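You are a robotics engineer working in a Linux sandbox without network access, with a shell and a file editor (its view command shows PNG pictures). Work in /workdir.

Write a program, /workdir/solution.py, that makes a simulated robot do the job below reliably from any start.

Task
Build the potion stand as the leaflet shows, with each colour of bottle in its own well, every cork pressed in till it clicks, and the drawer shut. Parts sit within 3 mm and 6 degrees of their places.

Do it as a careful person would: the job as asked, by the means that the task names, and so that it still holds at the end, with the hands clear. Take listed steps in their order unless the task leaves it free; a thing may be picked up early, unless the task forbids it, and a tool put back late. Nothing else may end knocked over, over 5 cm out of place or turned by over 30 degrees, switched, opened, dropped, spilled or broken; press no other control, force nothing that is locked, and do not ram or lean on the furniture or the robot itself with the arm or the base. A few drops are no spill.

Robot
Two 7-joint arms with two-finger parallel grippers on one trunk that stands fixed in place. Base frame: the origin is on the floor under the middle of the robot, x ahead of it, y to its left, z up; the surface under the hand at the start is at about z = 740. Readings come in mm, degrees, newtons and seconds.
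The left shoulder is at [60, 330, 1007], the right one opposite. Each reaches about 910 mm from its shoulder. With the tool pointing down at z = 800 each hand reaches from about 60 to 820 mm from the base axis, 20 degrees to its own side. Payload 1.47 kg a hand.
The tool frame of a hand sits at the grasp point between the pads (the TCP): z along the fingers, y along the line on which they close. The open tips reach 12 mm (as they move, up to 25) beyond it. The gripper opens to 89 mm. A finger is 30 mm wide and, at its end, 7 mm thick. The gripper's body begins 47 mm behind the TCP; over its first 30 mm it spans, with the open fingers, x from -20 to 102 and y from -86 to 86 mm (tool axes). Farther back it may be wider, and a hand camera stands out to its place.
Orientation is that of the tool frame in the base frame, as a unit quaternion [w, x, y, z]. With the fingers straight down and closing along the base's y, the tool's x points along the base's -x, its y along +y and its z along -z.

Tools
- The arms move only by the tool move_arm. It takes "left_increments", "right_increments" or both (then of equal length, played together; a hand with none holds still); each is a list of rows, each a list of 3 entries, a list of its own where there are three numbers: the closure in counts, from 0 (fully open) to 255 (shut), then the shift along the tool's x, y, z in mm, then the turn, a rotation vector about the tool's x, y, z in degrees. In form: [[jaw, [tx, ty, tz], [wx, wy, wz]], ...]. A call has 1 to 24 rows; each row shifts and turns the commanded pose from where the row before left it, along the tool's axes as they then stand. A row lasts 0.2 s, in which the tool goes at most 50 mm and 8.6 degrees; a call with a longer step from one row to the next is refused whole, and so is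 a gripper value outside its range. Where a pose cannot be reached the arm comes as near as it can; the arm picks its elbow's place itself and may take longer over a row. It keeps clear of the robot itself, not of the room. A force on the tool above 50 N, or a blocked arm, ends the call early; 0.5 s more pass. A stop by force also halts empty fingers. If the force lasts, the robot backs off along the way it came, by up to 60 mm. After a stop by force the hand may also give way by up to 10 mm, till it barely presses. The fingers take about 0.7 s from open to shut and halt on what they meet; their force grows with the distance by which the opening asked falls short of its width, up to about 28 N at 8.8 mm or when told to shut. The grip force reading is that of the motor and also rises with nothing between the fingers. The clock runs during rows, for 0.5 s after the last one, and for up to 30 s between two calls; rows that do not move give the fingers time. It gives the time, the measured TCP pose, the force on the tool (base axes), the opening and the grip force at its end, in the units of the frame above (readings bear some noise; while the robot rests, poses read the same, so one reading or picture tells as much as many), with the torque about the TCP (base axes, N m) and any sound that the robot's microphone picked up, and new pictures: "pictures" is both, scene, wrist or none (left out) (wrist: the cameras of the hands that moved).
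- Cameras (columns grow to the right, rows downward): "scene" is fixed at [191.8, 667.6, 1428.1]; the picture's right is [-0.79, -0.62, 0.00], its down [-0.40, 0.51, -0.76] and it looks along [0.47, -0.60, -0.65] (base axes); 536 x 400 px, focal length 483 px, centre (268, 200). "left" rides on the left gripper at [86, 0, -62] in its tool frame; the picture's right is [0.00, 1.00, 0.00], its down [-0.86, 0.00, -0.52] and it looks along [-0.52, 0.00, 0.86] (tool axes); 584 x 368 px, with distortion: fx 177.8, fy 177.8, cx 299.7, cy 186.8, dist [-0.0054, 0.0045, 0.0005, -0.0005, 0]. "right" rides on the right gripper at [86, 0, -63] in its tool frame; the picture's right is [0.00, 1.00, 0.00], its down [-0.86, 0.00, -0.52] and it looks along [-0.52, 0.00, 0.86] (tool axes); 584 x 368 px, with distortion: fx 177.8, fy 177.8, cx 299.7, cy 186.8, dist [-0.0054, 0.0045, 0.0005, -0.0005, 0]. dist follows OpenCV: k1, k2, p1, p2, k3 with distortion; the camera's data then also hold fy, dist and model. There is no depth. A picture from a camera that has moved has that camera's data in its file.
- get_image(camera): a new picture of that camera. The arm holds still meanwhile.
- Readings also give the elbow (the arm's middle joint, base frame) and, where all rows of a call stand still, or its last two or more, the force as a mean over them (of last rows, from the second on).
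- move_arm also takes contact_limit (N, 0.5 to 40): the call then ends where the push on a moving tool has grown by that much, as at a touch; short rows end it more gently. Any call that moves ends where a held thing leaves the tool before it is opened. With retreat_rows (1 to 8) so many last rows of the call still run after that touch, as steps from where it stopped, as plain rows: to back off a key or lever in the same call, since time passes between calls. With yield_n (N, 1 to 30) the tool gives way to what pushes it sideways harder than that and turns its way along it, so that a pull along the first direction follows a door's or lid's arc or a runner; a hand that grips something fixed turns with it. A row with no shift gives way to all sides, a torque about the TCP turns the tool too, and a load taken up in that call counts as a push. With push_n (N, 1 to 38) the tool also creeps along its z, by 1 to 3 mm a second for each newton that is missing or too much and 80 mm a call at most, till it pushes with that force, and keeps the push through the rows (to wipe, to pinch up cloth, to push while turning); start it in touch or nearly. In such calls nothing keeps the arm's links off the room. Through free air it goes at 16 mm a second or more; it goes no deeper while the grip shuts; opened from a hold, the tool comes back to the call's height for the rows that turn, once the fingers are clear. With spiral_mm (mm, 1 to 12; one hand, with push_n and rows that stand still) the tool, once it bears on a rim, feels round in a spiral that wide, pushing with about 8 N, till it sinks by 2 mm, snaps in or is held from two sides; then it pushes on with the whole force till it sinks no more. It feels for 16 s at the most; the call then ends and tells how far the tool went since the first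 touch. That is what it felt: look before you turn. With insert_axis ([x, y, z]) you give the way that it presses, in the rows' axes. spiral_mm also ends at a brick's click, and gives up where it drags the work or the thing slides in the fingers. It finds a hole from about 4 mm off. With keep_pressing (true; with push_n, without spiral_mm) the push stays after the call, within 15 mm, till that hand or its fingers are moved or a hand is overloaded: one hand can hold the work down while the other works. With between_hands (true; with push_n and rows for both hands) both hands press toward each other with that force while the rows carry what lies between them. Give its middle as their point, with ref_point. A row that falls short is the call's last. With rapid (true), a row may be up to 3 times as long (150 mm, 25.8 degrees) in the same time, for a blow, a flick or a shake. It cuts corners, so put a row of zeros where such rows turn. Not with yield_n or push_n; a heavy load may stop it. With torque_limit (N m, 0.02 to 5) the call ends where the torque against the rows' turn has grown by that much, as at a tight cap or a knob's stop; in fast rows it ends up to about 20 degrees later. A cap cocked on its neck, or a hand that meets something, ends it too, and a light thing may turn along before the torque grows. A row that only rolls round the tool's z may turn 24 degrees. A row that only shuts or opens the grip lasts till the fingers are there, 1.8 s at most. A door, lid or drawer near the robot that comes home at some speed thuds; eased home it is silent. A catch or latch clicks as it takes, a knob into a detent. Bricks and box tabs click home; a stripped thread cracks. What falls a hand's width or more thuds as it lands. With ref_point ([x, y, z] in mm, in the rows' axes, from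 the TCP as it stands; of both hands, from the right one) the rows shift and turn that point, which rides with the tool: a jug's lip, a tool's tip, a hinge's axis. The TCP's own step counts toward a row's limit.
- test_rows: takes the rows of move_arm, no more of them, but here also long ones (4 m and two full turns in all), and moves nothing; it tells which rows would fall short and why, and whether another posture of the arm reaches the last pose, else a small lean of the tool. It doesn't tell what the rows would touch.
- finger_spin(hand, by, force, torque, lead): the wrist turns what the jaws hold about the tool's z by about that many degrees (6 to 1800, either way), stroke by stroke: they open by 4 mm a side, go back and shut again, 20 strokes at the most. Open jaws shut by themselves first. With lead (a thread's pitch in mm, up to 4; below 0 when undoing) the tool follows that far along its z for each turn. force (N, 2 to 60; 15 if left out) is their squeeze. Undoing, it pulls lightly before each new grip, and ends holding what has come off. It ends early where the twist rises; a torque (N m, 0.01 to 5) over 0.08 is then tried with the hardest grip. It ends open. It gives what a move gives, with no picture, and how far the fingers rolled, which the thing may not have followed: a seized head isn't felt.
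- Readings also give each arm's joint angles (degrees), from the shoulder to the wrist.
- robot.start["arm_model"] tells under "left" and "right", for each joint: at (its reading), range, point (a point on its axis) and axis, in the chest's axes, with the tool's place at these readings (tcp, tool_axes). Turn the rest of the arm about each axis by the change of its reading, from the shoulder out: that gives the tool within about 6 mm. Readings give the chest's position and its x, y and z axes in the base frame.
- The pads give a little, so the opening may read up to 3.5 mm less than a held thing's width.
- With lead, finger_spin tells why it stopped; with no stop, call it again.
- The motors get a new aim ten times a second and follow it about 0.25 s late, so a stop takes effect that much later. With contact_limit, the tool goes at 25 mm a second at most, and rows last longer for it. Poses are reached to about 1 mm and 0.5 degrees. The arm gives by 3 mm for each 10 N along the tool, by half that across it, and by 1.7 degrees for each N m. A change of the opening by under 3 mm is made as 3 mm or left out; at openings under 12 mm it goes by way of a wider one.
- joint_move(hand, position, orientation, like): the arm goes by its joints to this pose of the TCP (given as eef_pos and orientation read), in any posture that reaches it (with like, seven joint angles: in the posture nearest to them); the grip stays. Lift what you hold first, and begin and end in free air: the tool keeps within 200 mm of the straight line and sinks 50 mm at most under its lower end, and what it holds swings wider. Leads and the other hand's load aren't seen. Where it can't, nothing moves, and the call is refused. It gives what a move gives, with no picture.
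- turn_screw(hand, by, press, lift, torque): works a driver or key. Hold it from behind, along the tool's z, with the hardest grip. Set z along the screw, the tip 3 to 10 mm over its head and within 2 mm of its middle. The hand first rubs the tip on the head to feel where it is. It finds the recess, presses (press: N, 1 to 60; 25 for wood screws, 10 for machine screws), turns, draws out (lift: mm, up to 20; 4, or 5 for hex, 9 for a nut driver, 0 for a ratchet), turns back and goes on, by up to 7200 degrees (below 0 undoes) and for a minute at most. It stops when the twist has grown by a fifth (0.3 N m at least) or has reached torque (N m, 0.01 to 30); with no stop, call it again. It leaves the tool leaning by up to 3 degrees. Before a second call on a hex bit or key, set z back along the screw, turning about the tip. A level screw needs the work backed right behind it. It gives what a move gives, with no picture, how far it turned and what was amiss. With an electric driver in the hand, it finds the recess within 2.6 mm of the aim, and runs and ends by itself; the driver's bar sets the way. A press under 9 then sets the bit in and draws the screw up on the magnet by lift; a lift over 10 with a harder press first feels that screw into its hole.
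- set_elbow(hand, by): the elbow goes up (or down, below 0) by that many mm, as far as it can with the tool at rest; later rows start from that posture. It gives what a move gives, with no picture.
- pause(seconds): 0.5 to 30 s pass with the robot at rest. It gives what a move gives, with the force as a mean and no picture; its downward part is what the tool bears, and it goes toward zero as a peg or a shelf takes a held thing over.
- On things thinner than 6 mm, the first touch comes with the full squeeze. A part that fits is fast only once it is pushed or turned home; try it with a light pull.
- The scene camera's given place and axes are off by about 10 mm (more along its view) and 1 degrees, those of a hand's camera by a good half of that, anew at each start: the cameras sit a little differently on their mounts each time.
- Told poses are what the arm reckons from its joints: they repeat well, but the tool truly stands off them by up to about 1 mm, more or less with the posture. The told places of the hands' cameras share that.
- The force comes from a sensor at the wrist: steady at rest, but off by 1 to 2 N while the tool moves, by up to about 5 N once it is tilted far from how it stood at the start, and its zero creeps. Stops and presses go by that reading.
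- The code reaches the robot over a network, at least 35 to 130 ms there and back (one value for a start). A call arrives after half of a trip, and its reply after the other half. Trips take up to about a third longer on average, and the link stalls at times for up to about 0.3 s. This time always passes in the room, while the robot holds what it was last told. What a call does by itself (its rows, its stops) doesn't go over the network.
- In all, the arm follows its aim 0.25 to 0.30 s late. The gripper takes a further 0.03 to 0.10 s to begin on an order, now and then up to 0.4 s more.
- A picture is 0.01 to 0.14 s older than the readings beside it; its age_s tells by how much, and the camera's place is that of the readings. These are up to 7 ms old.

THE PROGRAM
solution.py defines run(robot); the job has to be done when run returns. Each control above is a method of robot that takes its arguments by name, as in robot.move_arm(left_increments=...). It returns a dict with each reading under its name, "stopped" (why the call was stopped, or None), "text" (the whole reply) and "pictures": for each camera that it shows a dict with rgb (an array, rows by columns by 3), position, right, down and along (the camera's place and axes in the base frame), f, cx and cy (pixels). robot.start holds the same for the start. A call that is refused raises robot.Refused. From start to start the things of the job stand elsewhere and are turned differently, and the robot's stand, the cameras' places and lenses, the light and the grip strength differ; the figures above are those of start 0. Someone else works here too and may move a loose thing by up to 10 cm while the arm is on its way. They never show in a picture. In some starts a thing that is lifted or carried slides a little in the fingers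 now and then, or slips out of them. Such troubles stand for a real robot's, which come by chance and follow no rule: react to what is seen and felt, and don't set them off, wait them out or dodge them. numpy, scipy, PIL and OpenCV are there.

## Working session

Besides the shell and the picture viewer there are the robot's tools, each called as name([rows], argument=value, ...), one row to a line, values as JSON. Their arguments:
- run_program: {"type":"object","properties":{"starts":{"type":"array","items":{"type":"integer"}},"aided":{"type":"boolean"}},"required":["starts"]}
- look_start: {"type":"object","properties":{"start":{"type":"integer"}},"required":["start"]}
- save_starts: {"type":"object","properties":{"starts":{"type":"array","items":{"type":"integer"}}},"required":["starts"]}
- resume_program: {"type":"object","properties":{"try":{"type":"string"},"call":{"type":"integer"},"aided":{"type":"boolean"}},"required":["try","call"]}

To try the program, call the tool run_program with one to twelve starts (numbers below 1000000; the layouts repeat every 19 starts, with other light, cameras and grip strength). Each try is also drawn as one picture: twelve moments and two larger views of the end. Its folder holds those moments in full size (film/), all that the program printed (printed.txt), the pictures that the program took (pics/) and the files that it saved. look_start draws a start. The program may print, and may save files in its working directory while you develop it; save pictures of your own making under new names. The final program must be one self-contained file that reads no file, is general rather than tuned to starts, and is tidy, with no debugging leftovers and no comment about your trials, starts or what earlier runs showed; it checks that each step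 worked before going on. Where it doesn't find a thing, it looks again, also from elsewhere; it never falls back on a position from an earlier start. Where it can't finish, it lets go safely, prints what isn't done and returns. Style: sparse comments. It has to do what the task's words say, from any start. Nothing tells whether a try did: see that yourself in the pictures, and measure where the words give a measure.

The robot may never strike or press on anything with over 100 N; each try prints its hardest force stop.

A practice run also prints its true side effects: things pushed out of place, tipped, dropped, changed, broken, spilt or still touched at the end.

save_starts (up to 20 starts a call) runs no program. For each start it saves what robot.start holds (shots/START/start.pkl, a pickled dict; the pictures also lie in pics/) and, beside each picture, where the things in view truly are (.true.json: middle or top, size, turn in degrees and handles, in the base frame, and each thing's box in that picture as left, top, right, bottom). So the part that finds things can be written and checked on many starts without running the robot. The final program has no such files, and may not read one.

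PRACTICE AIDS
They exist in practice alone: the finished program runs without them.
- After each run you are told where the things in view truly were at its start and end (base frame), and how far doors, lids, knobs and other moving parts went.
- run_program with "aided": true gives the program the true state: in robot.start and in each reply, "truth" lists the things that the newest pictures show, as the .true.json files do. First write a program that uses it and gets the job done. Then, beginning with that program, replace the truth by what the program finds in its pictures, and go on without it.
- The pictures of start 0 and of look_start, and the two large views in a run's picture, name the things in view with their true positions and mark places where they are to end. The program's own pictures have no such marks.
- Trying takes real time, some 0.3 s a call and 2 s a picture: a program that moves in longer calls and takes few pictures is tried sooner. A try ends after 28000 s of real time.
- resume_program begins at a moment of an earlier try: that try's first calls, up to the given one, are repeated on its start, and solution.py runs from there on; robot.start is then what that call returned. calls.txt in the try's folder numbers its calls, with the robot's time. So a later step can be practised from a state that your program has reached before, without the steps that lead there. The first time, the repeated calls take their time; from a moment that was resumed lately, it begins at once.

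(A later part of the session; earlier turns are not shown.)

```bash
cd /workdir && cat src/75_plan.py
```

```text
# ---------------------------------------------------------------- choosing grips

class Grip:
    """A way to hold a part: the fingertips' frame in the part's, the width there, and how little it is liked."""

    def __init__(self, tips, width, cost, seats):
        self.pose, self.width, self.cost, self.seats = tips @ shift(z=-tip_reach(width)), width, cost, seats

    def swept(self, hand, spare):
        """The room that a hand takes in coming and going, in the part's frame."""
        return joined(*[placed(hand.boxes(self.width + spare, self.width), self.pose @ shift(z=-d)) for d in (0, 45)])


def grips(point, heading, pitch, width, cost=0.0, seats=True, swivel=0):
    """A grip, with the camera to either side. Those that can't seat a part serve to set it down elsewhere."""
    tips = shift(*point) @ aim(heading, pitch)
    return [Grip(tips @ spin("z", swivel + a), width, cost, seats) for a in (0, 180)]


def cork_grips(pitch, cost):
    """The finger's corner stays just off the top that the cork lies on, and its end crosses the head's underside."""
    x = min(0.0, 5.6 - 15 * np.cos(np.radians(pitch))) if pitch > 25 else 0.0
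    return grips((x, 0, 1.0 + x * np.tan(np.radians(pitch))), 0, pitch, 14.6, cost)


def askew(shape, heading, pitch, aside, depth):
    """Grips on a lying cork or bottle from any side; it is held aside of the pads' middle, at some depth."""
    T = shift(z=4) @ spin("x", heading)
    across = carry(inv(T), corners(shape.boxes))[:, 1]
    tips = T @ shift(y=(across.min() + across.max()) / 2) @ aim(0, 90 - pitch) @ shift(aside, 0, depth)
    return [Grip(tips @ spin("z", a), np.ptp(across), 3 + pitch / 30, False) for a in (0, 180)]


def side_on(point, depth, heading, width, swivel, cost=0.0):
    """Grips from two opposite faces, the tips going to some depth past a point; for parts that have fallen over."""
    return [g for a in (heading, heading + 180)
            for g in grips(carry(frame(point) @ spin("z", a), (depth, 0, 0)), a, 90, width, cost, False, swivel)]


SHELF_GRIPS = ([g for z, pitch in product((-4.5, 1.5), (0, -15, 15, -30, 30))
                for g in grips((0, 0, z), 90, pitch, 38.2, abs(pitch) / 30 + 0.4 * (z > 0))]
               + [g for y, pitch in ((0, 0), (22, 0), (22, 15)) for g in grips((0, y, 3), 90, pitch, 38.2, 2)]
               + [g for y in (-45, 45) for g in side_on((0, y, 5.3), 5, 0, 9.4, 90)]
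               + [g for y, (z, pitch) in product((25, 45, 62), ((1, 0), (9.5, 180)))
                  for g in grips((0, y, z), 90, pitch, 38.2, abs(y - 45) / 40, seats=False)])
GRIPS = {
    SIDE: [g for x, z, pitch, cost in ((6, 54.5, 25, 0), (10, 52, 40, 0.5), (12, 52, 55, 1), (-20, 19, 50, 3))
           for g in grips((x, 0, z), 0, pitch, 5.7, cost)] + grips((42.5, 0, 128), 0, 0, 5.7, 1, seats=False)
    + side_on((22, 0, 54), 3.3, 90, 55.5, 0) + side_on((-30, 0, 19.15), 3.3, 90, 53.3, 90, 0.5)
    + side_on((42.5, 0, 108), 3.3, 90, 14.6, 0) + side_on((42.5, 0, 135), 3.3, 90, 14.6, 0, 1),
    LOWER_SHELF: SHELF_GRIPS,
    UPPER_SHELF: SHELF_GRIPS,
    SIGN: [g for y, pitch in product((0, -20, 20), range(-60, 61, 12))
           for g in grips((0, y, 16), 90, pitch, 3, abs(pitch) / 50 + abs(y) / 40)]
    + [g for y, pitch in ((-40, 24), (40, -24)) for g in grips((0, y, 14), 90, pitch, 3, 1.5)]
    + [g for k, (y, width) in product((-1, 1), ((8, 40.2), (22, 40), (36, 38.1), (75, 26)))
       for g in side_on((0, k * y, width / 2), 2.1, 0, width, 90)],
    DRAWER: [g for y, z, pitch in product((-25, 25), (7.5, 14), (0, -15, 15)) if z > 10 or not pitch
             for g in grips((-21, y, z), 90, pitch, 3.8, abs(pitch) / 30 + z / 4)]
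    + [g for y in (-36, 36) for g in side_on((0, y, 15.85), 0, 0, 31.7, 90)
       + grips((0, y, 16), 90, 180, 45.8, seats=False) + grips((0, y, 14), 90, 0, 45.8, 0.5, seats=False)
       + grips((21, y, 14), 90, 0, 3.8, 1, seats=False)]
    + [g for y, k in product((-56.3, 56.3), (-1, 0, 1)) for g in grips((4 * k, y, 22), 0, 25 * k, 3.8, 3, seats=False)],
    BOTTLE: [g for pitch, cost in ((0, 0.2), (20, 0), (45, 0.3), (60, 0.8))
             for g in grips((0, 0, 18 + pitch / 25), 0, pitch, 23.2, cost)]
    + grips((9, 0, 24), 0, 90, 23.2, 2) + grips((4.5, 0, 16), 0, 90, 23.2, 3, seats=False),
    CORK: [g for pitch, cost in ((0, 0), (20, 0), (35, 0.4), (45, 0), (60, 0.3)) for g in cork_grips(pitch, cost)]
    + grips((5.6, 0, 16.5), 0, 90, 14.6, 2.0)
    + [g for z in (10, 4.5) for g in grips((-8, 0, z), 0, 180, 14.6, 1.0, seats=False)]
    + grips((5.6, 0, 6), 0, 90, 14.6, seats=False)
    + [g for y in (-9, 9) for g in grips((5.6, y, 2.15), 0, 90, 20.7, 1.0, seats=False, swivel=90)],
}
GRIPS = {shape: [g for g in found if box_gap(placed(WRIST, g.pose), shape.boxes) > 3] for shape, found in GRIPS.items()}
ASKEW = {CORK: [g for heading, hold in product(range(0, 360, 20), ((0, 8, 5.6), (25, 10.9, 4.1), (45, 11.2, 3.9)))
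                for g in askew(CORK, heading, *hold)],
         BOTTLE: [g for heading, hold in product((90, 270), ((0, 0, 9), (0, 8, 9), (25, 6, 6.5), (45, 8, 6.5)))
                  for g in askew(BOTTLE, heading, *hold)]}
TOUCHES = [Grip(aim(heading, pitch) @ shift(x=-edge) @ spin("z", a), 0, pitch / 30, False)
           for heading, pitch in product(range(0, 360, 20), (5, 18, 32))
           for a, edge in ((0, 15), (180, 15), (90, 7), (270, 7))]
POST_GRIPS = [g for pitch in (0, -20, 20) for g in grips((42.5, 0, 126), 90, pitch, 14.6, abs(pitch) / 20, False)]
PUSHES = {
    DRAWER: [g for a in (20, 35, 50) for g in
             grips(carry(shift(-36.7, 0, 16.2) @ aim(0, a), (15, 0, 0)), 0, a, 0, abs(a - 35) / 30)],
    CORK: [g for a in (0, 12, 24, 36) for g in
           grips(carry(shift(z=12.5) @ aim(0, a), (-14.5 * (a > 0), 0, 0)), 0, a, 0, a / 20)],
}


def alike(shape, pose):
    """The poses in which a part is the same as in this one, as far as a grip can use them."""
    if shape in ROUND and abs(pose[2, 2]) < 0.7:
        axis = unit(pose[:3, 2] * (1, 1, abs(pose[2, 2]) > 0.1))
        y = unit(np.cross(UP, axis))
        return [frame(pose[:3, 3], np.c_[np.cross(y, axis), y, axis])]
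    step = 20 if shape in ROUND else 180 if shape in SHELVES else 360
    return [pose @ spin("z", a) for a in range(0, 360, step)]


class Stance:
    """A hand on a part at some place: the loaded hand comes or goes along way, the open one along its fingers."""

    def __init__(self, hand, grip, at, way, obstacles, spares, rises=(0,)):
        self.hand, self.grip, self.at, self.way, self.obstacles = hand, grip, at, way, obstacles
        self.cost = np.inf
        reach = np.linalg.norm(carry(at @ grip.pose, (0, 0, -279)) - hand.chain.points[0])
        for rise, spare in product(rises, spares) if 200 < reach < 735 else ():
            self.pose, self.opening = moved(at @ grip.pose, rise * UP), grip.width + spare
            self.room = box_gap(placed(hand.boxes(self.opening, grip.width), self.pose), obstacles, 8)
            if self.room > 0.9:
                self.off, self.rise = self.pose @ shift(z=-45), rise
                self.cost = grip.cost / 2 + abs(reach - 480) / 250 + 0.5 / self.room + 4 / spare + rise / 3
                self.cost += (12 - box_gap(placed(WRIST, self.pose), obstacles, 12)) / 6
                self.cost += 1.5 * hand.failed_near(self.pose) + self.blind()
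                break

    def blind(self):
        """Whether something stands between the hand's camera and its fingertips."""
        eye = carry(self.pose, self.hand.camera[:3, 3])
        sight = carry(self.pose, (0, 0, tip_reach(self.grip.width))) - eye
        return bool(first_hit(eye, unit(sight)[None], self.obstacles)[0] < np.linalg.norm(sight))

    @cached_property
    def q(self):
        """Joint angles on the part, off it with open fingers, and along the way with the load; or None."""
        hand, margin = self.hand, min(self.room, 2) - 0.5
        for q in hand.chain.postures(self.pose)[:3]:
            ends = [World.straight(hand, q, self.pose, end, hand.boxes(opening), self.obstacles, margin)
                    for end, opening in ((self.off, self.opening), (moved(self.pose, self.way), self.grip.width))]
            if hand.chain.strain(q) < 3.5 and not any(end is None for end in ends):
                return q, *ends
        return None

    @property
    def strain(self):
        return self.hand.chain.strain(self.q).max()


def stances(hand, grip, shape, pose, *rest):
    """A grip's stances on a part, the best first; a shelf is rather not turned end for end."""
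    found = [Stance(hand, grip, at, *rest) for at in alike(shape, pose)]
    if shape in SHELVES:
        found[1].cost += 3
    return sorted([s for s in found if s.cost < np.inf], key=lambda s: s.cost)


def pick_ups(hand, grip, shape, pose, obstacles):
    return stances(hand, grip, shape, pose, 26 * UP, obstacles, (16, 9, 5), (0, 1, 2.2))


def best_stance(options, enough=2):
    """The easiest of the first few stances that the arm can really take, with its cost."""
    able = islice((s for s in sorted(options, key=lambda s: s.cost) if s.cost < np.inf and s.q is not None), enough)
    return min([(s.cost + s.strain / 2, s) for s in able], key=lambda c: c[0], default=(np.inf, None))


class Transfer:
    """The best hand and grip to take a part from one pose to another; pick is None if there is none."""

    def __init__(self, holds, shape, start, goal, way, before, after):
        options = []
        for hand, grip in holds:
            picks = pick_ups(hand, grip, shape, start, before)
            puts = stances(hand, grip, shape, goal, way, after, (9, 4)) if picks else []
            if puts:
                options.append((picks[0].cost + puts[0].cost, picks, puts))
        self.pick, self.put, self.cost = None, None, np.inf
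        for least, picks, puts in sorted(options, key=lambda o: o[0]):
            if least < self.cost - 0.6:
                cost, pick = best_stance(picks[:8])
                more, put = best_stance(puts[:8] if pick else [])
                if cost + more < self.cost:
                    self.cost, self.pick, self.put = cost + more, pick, put


def meeting(giver, hold, taker, grip, ground, obstacles):
    """The easiest stances of two hands on the same part in free air between the arms, or None."""
    turns, middle = Rotation.random(400, 0).as_matrix(), (hold.pose + grip.pose)[:3, 3] / 2
    places = [giver.chain.points[0] * (1, 0, 0) + (x, 0, ground + z) for x in (290, 380) for z in (200, 290)]
    poses = np.array([frame(p - R @ middle, R) for p in places for R in turns])
    awkward = poses[:, 2, 3] / 3
    for hand, g in (giver, hold), (taker, grip):
        wrist, shoulder = (poses @ g.pose @ shift(z=-279))[:, :3, 3], hand.chain.points[0]
        awkward = awkward + np.abs(np.linalg.norm(wrist - shoulder, axis=1) - 430)
        awkward += 2 * np.maximum(0, 120 - wrist[:, 1] * np.sign(shoulder[1]))
        awkward += 2 * np.maximum(0, ground + 260 - wrist[:, 2])

    def pairs():
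        for at in poses[np.argsort(awkward)[:80]]:
            give = Stance(giver, hold, at, np.zeros(3), obstacles, [9])
            take = Stance(taker, grip, at, np.zeros(3), obstacles, [12])
            if (give.cost + take.cost < np.inf and give.q is not None and take.q is not None
                    and World.clearance(taker, np.array(take.q), taker.boxes(take.opening), giver.solid(give.q[0])) > 4
                    and World.clearance(giver, give.q[0], placed(giver.load.shape.boxes, giver.grip), obstacles) > 20):
                yield give, take

    return min(islice(pairs(), 4), key=lambda pair: sum(s.cost + s.strain for s in pair), default=None)
```

```bash
cd /workdir && sed -n 1,420p src/80_build.py
```

```text
# ---------------------------------------------------------------- the job

WELLS = {"yellow": (14, 20, 78), "pink": (14, -20, 78), "green": (-28, 0, 38), "red": (-28, 36, 38),
         "blue": (-28, -36, 38)}
TINTS = {"yellow": (0.2, -1.05), "pink": (0.62, 0.3), "red": (1.0, -0.06), "green": (-0.58, -0.78),
         "blue": (-0.27, 0.62)}
WOOD = (0.17, -0.16)
BENCH = np.r_[patch((-260, 110), (-380, 420), 30),
              patch((130, 200), (220, 420), 30), patch((130, 200), (-380, -220), 30)]
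HOLDERS = [(0, 0, BASE_THICKNESS), (30, 135, 7.5), (30, -135, 7.5), (-145, -260, 9), (-70, -260, 9), (80, -255, 0)]
WIDE = (4, 3, 2, 1.5, 1.2)

JOINTS = {SIDE: [(-30, 0, -7.5), (32, 0, -7.5)], LOWER_SHELF: [(0, 62, 0), (0, -62, 0)],
          UPPER_SHELF: [(0, 62, 0), (0, -62, 0)], SIGN: [(0, 62, 0), (0, -62, 0)],
          DRAWER: [(23, 58, 16), (23, -58, 16)], BOTTLE: [(0, 0, 0)], CORK: [(0, 0, -8)]}
PLAY = {BASE: (0.5, 0.5, 0.3, 0.05, 0.05, 0.3), SIDE: (0.5, 0.5, 0.3, 0.5, 0.2, 0.4),
        LOWER_SHELF: (0.6, 0.6, 0.3, 0.2, 0.4, 0.4), UPPER_SHELF: (0.6, 0.8, 0.3, 0.2, 0.4, 0.4),
        SIGN: (0.6, 1.5, 0.4, 0.3, 2, 0.4), DRAWER: (1, 0.7, 0.3, 0.2, 0.2, 0.5),
        BOTTLE: (0.8, 0.9, 0.4, 1.5, 1.5, 0.01), CORK: (1.2, 1.2, 0.7, 1.5, 1.5, 0.01)}


class Builder(World):
    def __init__(self, robot):
        super().__init__(robot)
        self.base = Thing("base", BASE)
        self.sides = [Thing(name, SIDE, (0.27, 0.4), shift(0, y, 0), [self.base], 7.5)
                      for name, y in (("left side", 62), ("right side", -62))]
        self.shelves = [Thing("three-well shelf", LOWER_SHELF, WOOD, shift(-28, 0, 33.5), self.sides, 12),
                        Thing("two-well shelf", UPPER_SHELF, WOOD, shift(14, 0, 73.5), self.sides, 12)]
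        self.sign = Thing("sign", SIGN, (0.085, -0.1), shift(42.5, 0, 138), self.sides, 22)
        self.drawer = Thing("drawer", DRAWER, (-0.35, -0.35), shift(-26.7, 0, 0), self.sides, 46)
        self.bottles = [Thing(f"{colour} bottle", BOTTLE, TINTS[colour], shift(*p), [self.shelves[p[0] > 0]], 6)
                        for colour, p in WELLS.items()]
        self.corks = [Thing(f"cork of the {b.name}", CORK, (0.27, -0.31), b.seat @ shift(z=45.5), [b], 8.2)
                      for b in self.bottles]
        self.parts = [*self.sides, *self.shelves, self.sign, self.drawer, *self.bottles, *self.corks]
        self.things += [self.base, *self.parts]
        self.base.placed = self.base.done = True
        self.stance, self.fingers = None, []

    def calibrate(self):
        """Aligns each camera on its own fingers and finds the mat; says if all that was seen well."""
        self.fingers, views, aligned = [], [], True
        for hand in self.hands:
            fingers = []
            for opening in 18, 50, 89:
                hand.open(opening)
                fingers.append(finger_fit(hand, hand.snapshot()))
            aligned &= align_camera(hand, fingers) > 0.5
            self.fingers += fingers
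            views.append(self.view(hand, hand.picture))
        board = find_board(views)
        log("calibrate", aligned, board and board.support)
        if aligned and board and board.support > 0.62:
            self.board.pose, self.board.lost = board.pose, False
        return not self.board.lost

    def get_bearings(self):
        for turned in 20, -40, 40, -20:
            if self.calibrate():
                return
            for hand in self.hands:
                hand.line(moved(hand.aimed, (-30, 0, 25)) @ spin("z", turned))
        raise Trouble("the mat with the kit isn't to be found")

    def take_stock(self):
        """Checks which parts are in their holders on the mat, and finds the others."""
        for thing, holder in zip(self.things[1:], HOLDERS):
            thing.pose, thing.lost = self.board.pose @ shift(*holder), False
        views = list(self.survey(carry(self.board.pose, BENCH)))
        known = [t for t in self.things if not t.lost]
        fits = [Fit(t.shape, t.pose, [2, 2, 1, 0.3, 0.3, 0.5], views=views) for t in known]
        Problem(views + [f.views[0] for f in self.fingers], fits + self.fingers, mounts=True).solve(WIDE)
        for t, f in zip(known, fits):
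            t.pose, t.lost = f.pose, bool(t in self.parts and f.support < 0.5)
        log("stock", [round(f.support, 2) for f in fits], self.board.pose[:3, 3])
        if fits[known.index(self.base)].support < 0.5:
            self.base.pose = self.fit_stand(views, [self.base], self.solids([self.base])).pose
        for group in [t for t in self.parts if t.lost and t not in self.corks], self.corks:
            search = Search(self, views, carry(self.board.pose, (-30, 20, 0)), 430)
            for thing in group:
                search.find(thing)

    def target(self, thing):
        """Where a part belongs, going by the parts that take it."""
        R, p = self.base.pose[:3, :3], thing.seat[:3, 3]
        if len(thing.hosts) == 1:
            host = thing.hosts[0]
            return frame(carry(host.pose @ inv(host.seat), p), R)
        mouth = np.array([-25, 0, 16] if thing is self.drawer else [0, 0, thing.depth])
        left, right = (carry(side.pose, p + mouth) for side in thing.hosts)
        y = unit(np.cross(R[:, 2], np.cross(left - right, R[:, 2])))
        R = np.c_[np.cross(y, R[:, 2]), y, R[:, 2]]
        return frame((left + right) / 2 - R @ mouth, R)

    def goal(self, thing):
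        """The pose in which a hand lets a part go, and the way by which it comes there."""
        T = self.target(thing)
        if thing is self.drawer:
            return T @ shift(-26.5, 0, 0.9), -32 * T[:3, 0]
        return T @ shift(z=3.5 * (thing.shape is CORK)), (thing.depth + 12) * UP

    def stand(self):
        return [t for t in self.things if t.placed]

    def holder(self, thing):
        return next((h for h in self.hands if h.load is thing), None)

    def lose(self, thing):
        if not self.holder(thing):
            self.doubted.append(thing.pose)
            thing.lost = True

    def loose(self):
        return [t for t in self.parts if not t.placed and not t.lost]

    # -------------------------------------------------------------- looking

    def dropped_in(self, thing):
        """Whether a part that was lost over its seat is seen in it or on it."""
        thing.pose = self.target(thing)
        for hand in self.hands:
            self.watch(hand, thing)
        thing.lost = not self.measure(thing, 0.6)
        return not thing.lost

    def seek(self, thing):
        """Looks for a lost part: round its last place first, then all over the bench."""
        if thing is self.sign and thing.lost_at_seat() and self.dropped_in(thing):
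            return
        bench, searches = carry(self.board.pose, BENCH), []
        areas = [] if thing.pose is None else [(thing.pose[:3, 3], 110)]
        for centre, half in areas + [(bench.mean(0), 470)]:
            points = patch(span(centre[0], half), span(centre[1], half), 10 + half / 16, self.board.pose[2, 3])
            stages, views = (2, 4, 6) if thing.shape in ROUND else (4,), []
            for view in self.survey(points[points[:, 0] > bench[:, 0].min() - 30], 3.5 if half < 200 else 2.5):
                views.append(view)
                if len(views) in stages and half < 200 and Search(self, views, centre, half + 30).find(thing):
                    return
            searches += [Search(self, views, centre, half + 30)] * bool(views)
            if views and searches[-1].find(thing):
                return
        last_resorts = [(s, Search.anywhere) for s in searches[:1]] + [(s, Search.faintly) for s in searches[::-1]]
        if not any(search.find(thing, way) for search, way in last_resorts):
            thing.pose, thing.tries = None, thing.tries + 9
            raise Trouble(f"the {thing.name} isn't to be found")

    def confirm(self, thing, view):
        """Checks in a close view that a loose part is still there, and brings its pose up to date.

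        Less is asked of the view where a part was doubted before and then found in the same place."""
        others, doubts = grown(self.solids([thing]), 1), self.doubts(thing.pose)
        for slack in (1, 4):
            fit = Fit(thing.shape, thing.pose, np.array([1.5 * slack, 1.5 * slack, 0.4, 0.5, 0.5, 3 * slack]))
            if slack > 1:
                fit.scatter([view], others)
            view.wobble = Unknown([0.3, 0.3, 0.3, 0.05, 0.05, 0.05])
            Problem([view], [fit], others).solve()
            log("confirm", fit.support, int(fit.seen), fit.x)
            if fit.support > 0.5 - 0.07 * min(doubts, 3) and fit.seen > 10:
                rival = thing.shape in ROUND and Search(self, [view], fit.pose[:3, 3], 10).rival(thing, fit)
                thing.pose = (rival or fit).pose
                if rival:
                    raise Trouble(f"the {thing.name} is turned otherwise than was thought")
                return
        self.lose(thing)
        raise Trouble(f"the {thing.name} isn't where it was")

    def fit_stand(self, views, parts, others):
        """The stand as one rigid body that is level on the mat."""
        shape = compound([(t.shape, t.seat) for t in parts])
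        height, tries = self.board.pose[2, 3] + BASE_THICKNESS, []
        level = shift(*self.base.pose[:2, 3], height) @ spin("z", yaw_of(self.base.pose))

        def starts():
            yield from ((level, slack) for slack in (1, 3, 9))
            if max(t[0] for t in tries) < 0.5:
                seeds = sweep(views, shape, [level @ spin("z", a) for a in range(-40, 41, 4)], 110, 4, others, 120)
                yield from ((seed, 4) for _, seed in seeds[:3])

        for start, slack in starts():
            fit = Fit(shape, start, [slack, slack, 0.7, 0.1, 0.1, slack / 2])
            for view in views:
                view.wobble = Unknown(np.repeat((0.8, 0.2), 3))
            if slack > 1:
                fit.scatter(views, others)
            Problem(views, [fit], others).solve(WIDE)
            tries.append((fit.support - 0.005 * slack - 0.1 * (start is not level), fit, [v.wobble for v in views]))
            if fit.support > 0.65:
                break
        _, fit, wobbles = max(tries, key=lambda t: t[0])
        for view, wobble in zip(views, wobbles):
            view.wobble = wobble
        return fit

    def find_stand(self, views, *apart):
        """Brings the place of the stand's parts up to date, all but those kept apart; returns them."""
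        parts = [t for t in self.stand() if t not in apart]
        others = joined(grown(self.solids([*parts, *apart]), 0.6), *[grown(t.boxes(), 2) for t in apart])
        whole = self.fit_stand(views, parts, others)
        log("stand", whole.support, int(whole.seen), whole.x)
        if whole.support < 0.4:
            raise Trouble("the stand isn't where it was")
        for part in parts:
            part.pose = whole.pose @ part.seat
        return parts

    def fit_part(self, views, thing, others):
        """A part near where it is thought to be; in the fingers it may have slid down and turned."""
        hand = self.holder(thing)
        if hand:
            anchor = hand.pose @ shift(z=tip_reach(hand.width) - 8)
            down = -unit(UP - hand.pose[2, 1] * hand.pose[:3, 1])
            fits = [Fit(thing.shape, thing.pose, [1.5, 0.6, 1.5, 1, 3, 1], anchor)]
            fits += [Fit(thing.shape, moved(thing.pose, slid * down), [2.5, 0.6, 2.5, 1, 6, 1], anchor)
                     for slid in range(-5, 26, 5)]
        else:
            free = np.array([1, 0.1, 0, 0, 0, 0.1] if thing is self.drawer else [1.0] * 6)
            fits = [Fit(thing.shape, self.target(thing), 0.1 + slack * free) for slack in (1, 3, 8)]
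        for k, fit in enumerate(fits):
            if k:
                fit.scatter(views, others, 4, 200)
            Problem(views, [fit], others, steady=True).solve()
            if fits[0].support > 0.7:
                break
        log("  part", np.array([100 * f.support for f in fits]).astype(int))
        for fit in fits:
            short = (self.target(thing) - fit.pose)[:3, 3]
            sunk = np.linalg.norm(short) < 40 and short @ unit(self.goal(thing)[1]) > 3.5
            if sunk or (hand and not hand.pinches(placed(thing.shape.boxes, fit.pose))):
                fit.support = 0.0
        size = np.ptp(corners(thing.shape.boxes), axis=0).max()

        def merit(fit):
            far = gap(fit.pose, thing.pose)[0]
            odds = 0.04 * (fit is fits[0]) - 0.003 * far - 0.3 * (far / size) ** 2
            colour = thing.shape is CORK and fit.support > 0 and colouring(views, thing, fit.pose, others)
            return fit.support * fit.seen / (fit.seen + 8) + odds + colour

        return max(fits, key=merit)

    def measure(self, thing, least=0.42):
        """Fits the stand part by part, and with it one that is held or was just let go; says if that was seen."""
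        hand, views = self.holder(thing), [self.look(h) for h in self.hands]
        parts = self.find_stand(views, thing)
        fit = self.fit_part(views, thing, grown(self.solids([thing]), 0.6))
        fits = [Fit(t.shape, t.pose, PLAY[t.shape], t.pose) for t in parts]
        Problem(views, fits + [fit], grown(self.solids([*parts, thing]), 0.6)).solve((2, 1.5, 1.2, 1.2))
        log("measure", fit.support, int(fit.seen), untwist(inv(fit.anchor) @ fit.pose @ inv(thing.pose) @ fit.anchor))
        for part, f in zip(parts, fits):
            part.pose = f.pose
        if fit.support < least:
            return False
        thing.pose = fit.pose
        if hand:
            hand.grip = inv(hand.pose) @ thing.pose
        return True

    def watch(self, hand, thing, final=None, afresh=True):
        """Brings a hand's camera to where it best shows a part against its seat.

        If the other hand holds the part, final is that hand's pose at the seat."""
        mate, at = self.other(hand), thing.pose
        pose, obstacles = mate.pose, joined(self.obstacles(), mate.solid())
        hand.open(30)
        if final is not None:
            swept = [placed(mate.boxes(mate.opening + 16, mate.opening), T) for T in (final, final @ shift(z=-45))]
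            obstacles = joined(obstacles, *swept)
            pose = moved(final, (self.engagement(thing) + 3) * unit(self.goal(thing)[1]))
            at = pose @ mate.grip
        fits = [Fit(t.shape, T, [3, 3, 3, 2, 2, 2]) for t, T in [(thing, at)] + [(h, h.pose) for h in thing.hosts]]
        joints = list(zip(carry(at, JOINTS[thing.shape]), fits[1:] * 2))
        weights = np.ones(3) - 0.8 * unit(self.goal(thing)[1]) ** 2 * (final is not None)
        others, own = self.solids([thing, *thing.hosts]), self.lens(mate, pose)
        own.blockers, blockers = mate.own_blockers(pose), placed(mate.boxes(), pose)

        def cost(T):
            lens = self.lens(hand, T)
            lens.blockers = joined(lens.blockers, blockers)
            return 4 * max(0.4, Problem([own, lens], fits, others).doubt(joints, weights))

        best = np.inf, None, None
        if not afresh and self.clearance(hand, hand.q, hand.boxes(), obstacles) > 14:
            best = cost(hand.pose), None, None
        options = self.viewpoints(hand, np.mean([p for p, _ in joints], 0), obstacles, 20)
        options = [(cost(T) + 0.3 + 0.6 * (1 + T[2, 2]), T) for T in options
                   if best[0] > 2.1 and not hand.failed_near(T)
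                   and not (afresh and gap(T @ hand.camera, hand.pose @ hand.camera)[0] < 70)]
        for least, T in sorted(options, key=lambda o: o[0]):
            q = self.reachable(hand, T, 20, obstacles) if least < best[0] - 0.1 else None
            if q is not None and least + hand.chain.strain(q)[0] / 3 < best[0] and self.route(hand, T, q):
                best = least + hand.chain.strain(q)[0] / 3, T, q
        log("watch", best[0], best[2])
        if best[1] is not None:
            try:
                self.travel(hand, *best[1:], may_park=False)
            except Trouble:
                hand.failures.append(best[1])
                raise

    # -------------------------------------------------------------- planning

    def engagement(self, thing):
        """How far the hand carries a part into its seat."""
        return np.linalg.norm(self.goal(thing)[1]) - 12 - 3.5 * (thing.shape is CORK)

    def around_seat(self, thing, ignore=()):
        return self.obstacles([thing, *ignore, *thing.hosts[:thing.shape is CORK]])

    def plan(self, thing, start=None, ignore=()):
        start = thing.pose if start is None else start
        holds = product(self.hands, [grip for grip in GRIPS[thing.shape] if grip.seats])
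        return Transfer(holds, thing.shape, start, *self.goal(thing), self.obstacles([thing, *ignore]),
                        self.around_seat(thing, ignore))

    def free_places(self, thing):
        """Yields the poses in which a part can be set down on the mat, place by place; the handiest first."""
        porch = box((-150, 75), span(0, 95), (0, 50), self.base.pose)
        solids = joined(self.solids([thing]), porch)
        radius = np.ptp(corners(thing.shape.boxes), axis=0).max() / 2
        P = carry(self.board.pose, patch((-170, 60), span(0, 320), 20))
        room = point_gaps(P + 3 * UP, solids).min(1) - radius
        ways = [np.linalg.norm(P - p, axis=1) for p in (carry(self.base.pose, (-120, 0, 0)), thing.pose[:3, 3])]
        rests = resting(thing)[:1 + (thing.shape is BOTTLE)]
        if thing.shape is CORK and thing.pose[2, 2] < -0.7:
            rests = [shift(z=13.5) @ spin("y", 125)]
        for rest in rests:
            turns, taken = [spin("z", a) @ rest for a in range(0, 360, 45)], []
            for p in P[np.argsort(ways[0] + ways[1] / 2 - 6 * np.minimum(room, 35))]:
                if len(taken) < 6 and all(np.linalg.norm(p - other) > 70 for other in taken):
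                    poses = [moved(T, p + 0.5 * UP) for T in turns]
                    poses = [T for T in poses if box_gap(placed(thing.shape.boxes, T), solids) > 5]
                    if poses:
                        taken.append(p)
                        yield poses[:1] if thing.shape is BOTTLE and rest[2, 2] > 0.9 else poses

    def detour(self, thing):
        """A transfer to a place from which the part can be seated; None if there is none."""
        obstacles = self.obstacles([thing])
        holds = list(dict.fromkeys((s.hand, s.grip) for s in islice(self.picks(thing, obstacles), 40)))
        for poses in self.free_places(thing) if holds else ():
            options = []
            for pose in poses:
                there = Transfer(holds, thing.shape, thing.pose, pose, 30 * UP, obstacles, obstacles)
                if there.pick:
                    options.append((there.cost + min(20, self.plan(thing, pose).cost), there))
            if options:
                return min(options, key=lambda o: o[0])[1]
        return None

    def takers(self, giver, hold, thing):
        """The grips by which the other hand can take a part out of this hold, each with its cost of seating it."""
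        taker, seat, options = self.other(giver), (*self.goal(thing), self.around_seat(thing)), []
        for grip, twin in product(GRIPS[thing.shape], alike(thing.shape, np.eye(4))):
            turned = Grip(twin @ grip.pose @ shift(z=tip_reach(grip.width)), grip.width, grip.cost, grip.seats)
            if box_gap(turned.swept(taker, 12), hold.swept(giver, 9)) > 5:
                puts = stances(taker, grip, thing.shape, *seat, (9, 4)) if grip.seats else []
                options.append((min(best_stance(puts, 1)[0], 12 + grip.cost + 3 * grip.seats), turned))
        return sorted(options, key=lambda o: o[0])

    def picks(self, thing, obstacles):
        """Yields the stances in which a hand can take a loose part, the best first."""
        more = ASKEW[thing.shape] if thing.shape in ROUND and abs(thing.pose[2, 2]) < 0.7 else []
        options = [s for hand, grip in product(self.hands, GRIPS[thing.shape] + more)
                   for s in pick_ups(hand, grip, thing.shape, thing.pose, obstacles)[:3]]
        return (s for s in sorted(options, key=lambda s: s.cost) if s.q is not None)

    def relay(self, thing):
        """The best way to pick a part up for handing it over, or None. The tips may touch what it lies on."""
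        costs = [(2 * s.cost + s.strain / 2 + cost, s)
                 for s in islice(self.picks(thing, placed(self.obstacles([thing]), shift(z=-1.6))), 12)
                 for cost, _ in self.takers(s.hand, s.grip, thing)[:1]]
        return min(costs, key=lambda c: c[0], default=(0, None))[1]

    def shut_in(self):
        """Bottles and corks near the stand that no hand could take once it is built."""
        built = joined(*[placed(t.shape.boxes, self.base.pose @ t.seat) for t in self.parts if t.shape is not CORK])
        return [t for t in self.loose() if t.shape in ROUND and gap(t.pose, self.base.pose)[0] < 170
                and not any(self.picks(t, joined(self.obstacles(self.loose()), grown(built, 5))))]

    def in_the_way(self, thing):
        """Loose parts that lie on the way to a part's seat."""
        goal, way = self.goal(thing)
        path = joined(*[placed(thing.shape.boxes, moved(goal, way * t)) for t in (0, 0.5, 1)])
        return [t for t in self.loose() if t is not thing and box_gap(t.boxes(), path) < 4]

    # -------------------------------------------------------------- handling

    def approach(self, stance, pose, q):
        self.stance = stance
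        self.make_room(stance.hand, stance.q)
        self.travel(stance.hand, pose, q)

    def pick(self, thing, stance):
        hand, believed = stance.hand, thing.pose
        log("pick", thing.name, tell(stance))
        hand.open(stance.opening)
        self.approach(stance, stance.off, stance.q[1])
        self.confirm(thing, self.look(hand))
        self.grasp(thing, stance, thing.pose @ inv(believed), stance.obstacles)
        hand.go(moved(hand.aimed, stance.way), 6)

    def grasp(self, thing, stance, correction, obstacles):
        hand, grip, goal = stance.hand, stance.grip, correction @ stance.pose
        if box_gap(placed(hand.boxes(stance.opening, grip.width), goal), obstacles) < -0.5:
            raise Trouble(f"the {thing.name} lies otherwise than was thought")
        hand.go(goal @ shift(z=-32))
        if not hand.line(goal, contact_limit=6) and gap(hand.pose, goal)[0] > 4:
            hand.line(goal @ shift(z=-45))
            self.lose(thing)
            raise Trouble(f"the fingers met something at the {thing.name}")
        hand.open(0)
        log("closed", hand.opening, grip.width, untwist(inv(goal) @ hand.pose), hand.force, *sound(hand))
        if not max(grip.width - 4, 0.3 * grip.width) < hand.opening < grip.width + 2.5:
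            hand.open(stance.opening + 4)
            hand.line(goal @ shift(z=-45))
            self.lose(thing)
            raise Trouble(f"the fingers missed the {thing.name}")
```

```bash
cd /workdir && sed -n 420,800p src/80_build.py
```

```text
            raise Trouble(f"the fingers missed the {thing.name}")
        slip = untwist(inv(correction @ stance.at @ grip.pose) @ hand.pose) * (1, 0, 1, 0, 1, 0)
        thing.pose = hand.pose @ inv(grip.pose @ twist(slip))
        hand.take(thing, grip.seats)

    def hand_over(self, giver):
        """Passes the held part to the other hand; says whether there was a way."""
        thing, taker, hold = giver.load, self.other(giver), self.held_grip(giver)
        pairs = (meeting(giver, hold, taker, grip, self.board.pose[2, 3], self.obstacles([thing]))
                 for _, grip in self.takers(giver, hold, thing)[:5])
        give, take = next((pair for pair in pairs if pair), (None, None))
        if give is None:
            return False
        log("hand over", tell(give), tell(take), take.grip.seats)
        self.approach(give, give.pose, give.q[0])
        self.stance = take
        taker.open(take.opening)
        self.travel(taker, take.off, take.q[1], may_park=False)
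        fit = self.fit_part([self.look(h) for h in self.hands], thing, self.solids([thing]))
        log("held", fit.support, untwist(inv(thing.pose) @ fit.pose))
        if fit.support > 0.42:
            thing.pose, giver.grip = fit.pose, inv(giver.pose) @ fit.pose
        self.grasp(thing, take, thing.pose @ inv(take.at), giver.solid())
        self.release(give)
        return True

    @staticmethod
    def release(stance):
        hand = stance.hand
        hand.let_go()
        hand.open(max(stance.opening, hand.opening + 4))
        hand.go(hand.aimed @ shift(z=-45), 10)

    def set_down(self, stance):
        hand, thing = stance.hand, stance.hand.load
        log("set down", tell(stance), stance.at[:3, 3])
        goal = moved(stance.at @ inv(hand.grip), stance.rise * UP)
        self.approach(stance, moved(goal, stance.way), stance.q[2])
        hand.line(moved(goal, -3 * UP), 2.5, contact_limit=2.5)
        self.release(stance)
        thing.lost = True

    def nudges(self, thing, way):
        """Yields stances from which shut fingertips push a part along a way by its foot, the most central first."""
        boxes, obstacles, hull = thing.boxes(), self.obstacles([thing]), corners(thing.boxes())
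        middle, foot = hull.mean(0), max(hull[:, 2].min(), self.height(hull.mean(0)))
        P = patch(span(middle[0], 110), span(middle[1], 110), 3, foot + 2)
        apart = point_gaps(P, boxes).min(1)
        P = P[(apart > 3) & (apart < 14) & (point_gaps(P + 0.45 * way, boxes).min(1) < 0)]
        P = P[point_gaps(P, self.solids([thing])).min(1) > 5]
        P = P[np.argsort(np.abs(np.cross(P - middle, unit(way))[:, 2]))]
        for p in P[::len(P) // 12 + 1]:
            touches = [t for t in TOUCHES if unit(t.pose[:2, 2]) @ unit(way[:2]) < -0.65
                       and box_gap(placed(joined(finger_boxes(0), PALM), frame(p) @ t.pose), boxes) > 2.5]
            options = [Stance(hand, touch, frame(p), way, obstacles, [2]) for hand in self.hands for touch in touches]
            _, stance = best_stance([s for s in options if s.cost < np.inf and s.hand.failed_near(s.pose) < 2])
            if stance:
                yield stance

    def push_out(self, thing):
        """Pushes a part that no grip reaches toward free room; says if there was a way."""
        boxes, solids, believed = thing.boxes(), self.solids([thing]), thing.pose
        tight = box_gap(boxes, solids, 0) - 1

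        def room(way):
            gaps = [box_gap(placed(boxes, frame(way * t)), solids, 36) - tight for t in (0.15, 0.4, 0.7, 1)]
            return gaps[-1] + 3 * min(0, *gaps) + min(0, carry(inv(self.board.pose), believed[:3, 3] + way)[0] + 170)

        ways = [max([turn("z", a) @ (d, 0, 0) for d in (45, 32, 20)], key=room) for a in range(0, 360, 15)]
        ways = sorted([way for way in ways if room(way) > 0], key=room, reverse=True)
        stance = next((s for way in ways for s in self.nudges(thing, way)), None)
        if stance:
            hand = stance.hand
            log("push", thing.name, tell(stance), carry(inv(thing.pose), stance.at[:3, 3]), stance.way, room(stance.way))
            hand.open(0)
            self.approach(stance, stance.off, stance.q[1])
            self.confirm(thing, self.look(hand))
            thing.lost, thing.moves = True, thing.moves + 1
            hand.failures.append(stance.pose)
            start = moved(stance.pose, (thing.pose @ inv(believed) @ stance.at - stance.at)[:3, 3] * (1, 1, 0))
            if hand.line(moved(start, 2 * UP), 3, contact_limit=4):
                hand.line(moved(start, -4 * UP), 1, contact_limit=2)
                log("down", hand.pose[:3, 3] - start[:3, 3], hand.force, hand.stopped)
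                hand.line(moved(hand.aimed, stance.way - UP), 1.9, contact_limit=9)
                log("slid", hand.pose[:3, 3] - start[:3, 3], hand.force, hand.stopped)
                hand.line(moved(hand.aimed, 4 * (UP - unit(stance.way))), 3)
            hand.go(hand.aimed @ shift(z=-45))
        return stance is not None

    def draw_stand(self, thing):
        """Draws the stand off by a post if a part lies in the narrow gap behind it; says if there was a way."""
        x, y, _ = carry(inv(self.base.pose), corners(thing.boxes()).mean(0))
        way = (carry(self.board.pose, (-41, -20 * np.sign(y), 0)) - self.base.pose[:3, 3]) * (1, 1, 0)
        if x < 45 or abs(y) > 150 or way @ self.board.pose[:3, 0] > -10 or self.base.moves > 2:
            return False
        drawn = placed(self.base.boxes(), frame(way))
        if any(self.move_aside(t) for t in self.loose() if t is not thing and box_gap(t.boxes(), drawn) < 4):
            return True
        _, stance = best_stance([Stance(hand, grip, side.pose, np.zeros(3), self.obstacles([side]), [20])
                                 for hand, grip, side in product(self.hands, POST_GRIPS, self.sides) if side.done])
        if stance:
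            hand, post = stance.hand, inv(self.base.pose) @ stance.pose
            log("draw", tell(stance), way)
            hand.open(stance.opening)
            self.approach(stance, stance.off, stance.q[1])
            self.find_stand([self.look(hand)])
            thing.lost, self.base.moves = True, self.base.moves + 1
            if gap(self.base.pose @ post, stance.pose)[0] < 10 and hand.line(self.base.pose @ post, contact_limit=4):
                hand.open(0)
                log("post", hand.opening, hand.force)
                hand.line(moved(hand.aimed, way), 1.9, contact_limit=12)
                log("pulled", hand.pose[:3, 3] - stance.pose[:3, 3], hand.force, hand.stopped, sound(hand))
                self.base.pose = moved(self.base.pose, (hand.pose - stance.pose)[:3, 3])
            self.release(stance)
            self.find_stand([self.look(hand)])
            log("drawn", (inv(self.board.pose) @ self.base.pose)[:3, 3], yaw_of(inv(self.board.pose) @ self.base.pose))
        return stance is not None

    def insert(self, stance):
        """Lines the held part up by eye, then feels for its seat with light touches."""
        hand, thing = stance.hand, stance.hand.load
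        log("insert", tell(stance))
        variant, out, engaged = inv(self.goal(thing)[0]) @ stance.at, unit(stance.way), self.engagement(thing)

        def final():
            return self.goal(thing)[0] @ variant @ inv(hand.grip)

        before = moved(final(), stance.way)
        higher = self.straight(hand, stance.q[2], before, moved(before, 15 * UP), hand.boxes(), stance.obstacles, 0)
        self.approach(stance, *((before, stance.q[2]) if higher is None else (moved(before, 15 * UP), higher)))
        idle = hand.force
        for attempt in range(6):
            if attempt % 2 == 0:
                self.watch(self.other(hand), thing, final(), afresh=attempt > 0)
            if not self.measure(thing):
                self.watch(self.other(hand), thing, final())
                self.measure(thing)
            for _ in range(3):
                hover = moved(final(), (engaged + 4) * out)
                distance, angle = gap(hand.pose, hover)
                if box_gap(placed(hand.boxes(), final()), self.around_seat(thing)) < -1:
                    raise Trouble(f"the {thing.name} has shifted too far in the fingers")
                if distance < 2.5 and angle < 1.5:
                    break
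                if distance > 45:
                    raise Trouble("the stand has been moved")
                if distance > 8:
                    hand.go(moved(hover, 7 * out), 5, contact_limit=6)
                hand.line(hover, 3, contact_limit=4)
                self.measure(thing)
            if self.feel(hand, final(), out, engaged, attempt, idle):
                if not self.measure(thing) or self.deep_enough(thing, inv(variant), out):
                    return
            hand.go(moved(hand.aimed, (engaged + 4 - (hand.aimed - final())[:3, 3] @ out) * out), 5)
        hand.seats = thing.shape is SIDE and not hand.failed_near(stance.pose)
        raise Trouble(f"the {thing.name} won't go in")

    def deep_enough(self, thing, variant, out):
        short = carry(thing.pose @ variant - self.goal(thing)[0], JOINTS[thing.shape]) @ out
        log("short", short)
        return short.max() < 3

    def feel(self, hand, goal, out, level, attempt, idle):
        """Light touches on a widening spiral. Each keeps the depth gained so far, and gives way to a sideways push."""
        thing, top = hand.load, level
        step = 0.22 + attempt * (0.14 if thing.shape in ROUND else 0.07)
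        for k in range(6):
            radius, angle = step * np.sqrt(k), 2.4 * (k + 6 * attempt)
            a, b, c = radius * np.array([np.cos(angle), np.sin(angle), 0.5 * np.sin(2.2 * angle)])
            nudge = (0, a, b / 2, 0, 0, 0) if thing is self.drawer else (a, b, 0, 0, 0, c)
            for _ in range(3):
                nudged = goal @ hand.grip @ twist(nudge) @ inv(hand.grip)
                hand.go(moved(nudged, (level + 3) * out))
                aside = np.cross(out, np.cross(hand.force - idle, out))
                log("aside", aside)
                if np.linalg.norm(aside) < 1.3:
                    break
                goal = moved(goal, np.clip(0.3 * aside, -0.8, 0.8))
            if hand.line(moved(nudged, 1.0 * out), 0.95, contact_limit=2 if thing is self.drawer else 3):
                hand.line(moved(nudged, (-5.5 if thing.shape is CORK else -1.5) * out), 1, contact_limit=5)
            log("peck", untwist(inv(self.goal(thing)[0]) @ thing.pose), hand.force - idle, bool(hand.stopped), *sound(hand))
            level = min(top, (hand.pose[:3, 3] - goal[:3, 3]) @ out)
            if level < -4:
                hand.seats = False
                hand.go(moved(goal, (top + 4) * out), 5)
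                raise Trouble(f"the {thing.name} met nothing at its seat")
            if level < min(2.2, top - 1):
                return True
        return False

    def shove(self, thing, out, room):
        """Pushes a part home with the shut fingers; says if it clicked, and if it stood too high to be pushed."""
        target, obstacles = self.target(thing), self.around_seat(thing)
        options = [s for hand, grip in product(self.hands, PUSHES[thing.shape])
                   for s in stances(hand, grip, thing.shape, target, room * out, obstacles, [2])]
        _, stance = best_stance(options, 4)
        if stance is None:
            raise Trouble(f"no way to push the {thing.name}")
        hand, clicks, high = stance.hand, stance.hand.clicks, False
        log("shove", tell(stance))
        hand.open(0)
        self.approach(stance, moved(stance.pose, room * out), stance.q[2])
        if thing is self.drawer:
            hand.line(moved(stance.pose, -0.7 * out), 2, contact_limit=10)
            log("pushed", hand.pose[:3, 3] - stance.pose[:3, 3], hand.force, hand.stopped, sound(hand))
        elif not hand.line(moved(stance.pose, -6 * out), 2, contact_limit=3):
            log("touch", hand.pose[:3, 3] - stance.pose[:3, 3], hand.force, sound(hand))
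            high = gap(hand.pose, stance.pose)[0] > 7
            if not high:
                hand.press(-out, 46)
        hand.go(moved(stance.pose, 12 * out))
        hand.go(hand.aimed @ shift(z=-35))
        hand.open(30)
        return hand.clicks > clicks, high

    # -------------------------------------------------------------- the steps

    def move_aside(self, thing):
        detour = self.detour(thing)
        if detour:
            self.pick(thing, detour.pick)
            self.set_down(detour.put)
            thing.moves += 1
        return detour is not None

    @staticmethod
    def held_grip(hand):
        return Grip(inv(hand.grip) @ shift(z=tip_reach(hand.width)), hand.width, 0, hand.seats)

    def carry_on(self, hand):
        """Seats the held part; if this grip won't do for that, hands it over or sets it down."""
        thing = hand.load
        _, put = best_stance(stances(hand, self.held_grip(hand), thing.shape, *self.goal(thing),
                                     self.around_seat(thing), (9, 4)))
        if put and hand.seats:
            self.seat(thing, put)
        elif thing.shape in ROUND:
            self.put_away(hand)
        elif not self.hand_over(hand):
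            self.seat(thing, put) if put else self.put_away(hand)

    def fetch(self, thing):
        """Picks a loose part up, or first moves what hinders that."""
        hindering = self.in_the_way(thing) + (self.shut_in() if thing.shape not in ROUND else [])
        for other in hindering:
            if other.moves < 3 and (self.move_aside(other) or (other.shape is CORK and self.push_out(other))):
                return
        plan = self.plan(thing)
        if plan.pick:
            self.pick(thing, plan.pick)
            self.seat(thing, plan.put)
            return
        if (thing.shape in ROUND or (thing is self.drawer and thing.pose[2, 2] > 0.95)) and self.move_aside(thing):
            return
        stance = None if thing.shape in ROUND else self.relay(thing)
        if stance:
            self.pick(thing, stance)
        elif not self.draw_stand(thing) and (thing.shape is BOTTLE or not self.push_out(thing)):
            gaps = {t: box_gap(t.boxes(), thing.boxes(), 60) for t in self.loose() if t is not thing and t.moves < 3}
            if not any(self.move_aside(t) for t in sorted(gaps, key=gaps.get)[:2] if gaps[t] < 60):
                thing.lost, thing.tries = True, thing.tries + 6
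                raise Trouble(f"no grip for the {thing.name}")

    def advance(self, thing):
        """Takes a part one stage nearer to its seat."""
        holder = next((h for h in self.hands if h.load), None)
        if holder:
            return self.carry_on(holder) if holder.load is thing else self.put_away(holder)
        if thing.placed:
            return self.settle(thing)
        if thing.shape is CORK:
            self.choose_cork(thing)
        missing = next((t for t in self.parts if t.lost and t.pose is not None), thing)
        if missing.lost:
            return self.seek(missing)
        thing.placed = self.sits(thing)
        return self.settle(thing) if thing.placed else self.fetch(thing)

    def choose_cork(self, cork):
        """Any cork fits any bottle: takes the handiest of those that lie about."""
        corks = [c for c in self.loose() if c.shape is CORK]
        if corks:
            best = min(corks, key=lambda c: min(self.plan(cork, c.pose, [c]).cost,
                                                99 - any(self.picks(c, self.obstacles([c])))))
            cork.pose, cork.lost, best.pose, best.lost = best.pose, best.lost, cork.pose, cork.lost

    def put_away(self, hand):
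        """Sets the held part down as it rests best, or else just as it is held."""
        thing, obstacles = hand.load, self.obstacles([hand.load])
        places, lowest = list(self.free_places(thing)), corners(thing.boxes()).min(0)[2]
        height = self.board.pose[2, 3] + 0.5 + thing.pose[2, 3] - lowest
        as_held = [frame((*poses[0][:2, 3], height), thing.pose[:3, :3]) for poses in places]
        twins = [spin("z", a) for a in range(0, 360, 30 if thing.shape in ROUND else 360)]
        groups = [[pose @ twin for pose in poses for twin in twins] for poses in places] + [as_held]
        for rises, poses in product(((0, 1.5, 4), (10, 25)), groups):
            options = [Stance(hand, self.held_grip(hand), at, 30 * UP, obstacles, (9, 4), rises) for at in poses]
            _, stance = best_stance(options)
            if stance:
                return self.set_down(stance)
        raise Trouble(f"no place to set the {thing.name} down")

    def seat(self, thing, stance):
        self.insert(stance)
        self.release(stance)
        thing.pose, thing.placed = self.goal(thing)[0], True

    def sits(self, thing):
        error = untwist(inv(self.target(thing)) @ thing.pose)
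        log("sits", thing.name, error)
        return np.linalg.norm(error[:3]) < 2.2 and np.linalg.norm(error[3:5]) < 5

    def settle(self, thing):
        """Pushes a part home where it needs that, and checks that it sits.

        A cork whose head seems to sit, but which is felt too high, stands upside down on the neck."""
        if thing is self.drawer:
            self.shove(thing, -self.base.pose[:3, 0], 36)
        clicked, high = self.shove(thing, UP, 14) if thing.shape is CORK else (False, False)
        if clicked:
            thing.pose, thing.done = self.target(thing), True
            return
        for hand in None, *self.hands:
            if hand:
                self.watch(hand, thing)
            seen = self.measure(thing)
            if seen and self.sits(thing):
                if high:
                    thing.pose = thing.pose @ shift(z=12.5) @ OVER
                    break
                thing.done = thing.shape is not CORK
                thing.tries += 4 * (not thing.done)
                return
        thing.placed, thing.lost = seen and thing is self.drawer, not seen
        raise Trouble(f"the {thing.name} doesn't sit right")

    def finish(self, thing):
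        while not thing.done and thing.tries < 30 and all(host.done for host in thing.hosts):
            thing.tries, self.stance = thing.tries + 1, None
            try:
                self.advance(thing)
            except Exception as trouble:
                print(trouble)
                log("TROUBLE", trouble, type(trouble) is not Trouble and _tb.format_exc())
                thing.tries += 1
                if self.stance:
                    self.stance.hand.failures.append(self.stance.pose)

    def build(self):
        self.get_bearings()
        self.take_stock()
        for thing in self.parts:
            self.finish(thing)

    def leave(self):
        """Sets down what the hands hold, at worst on whatever is under them, and takes them clear."""
        for way, hand in product((self.put_away, self.put_away, Hand.lower), self.hands):
            if hand.load:
                with suppress(Trouble):
                    way(hand)
        if not self.board.lost:
            self.park(*self.hands, *self.hands)


def run(robot):
    builder = Builder(robot)
    try:
        builder.build()
    except Trouble as trouble:
        print(trouble)
    finally:
        builder.leave()
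    undone = [thing.name for thing in builder.parts if not thing.done]
    print("Not in place: " + ", ".join(undone) if undone else "The potion stand is built.")
```

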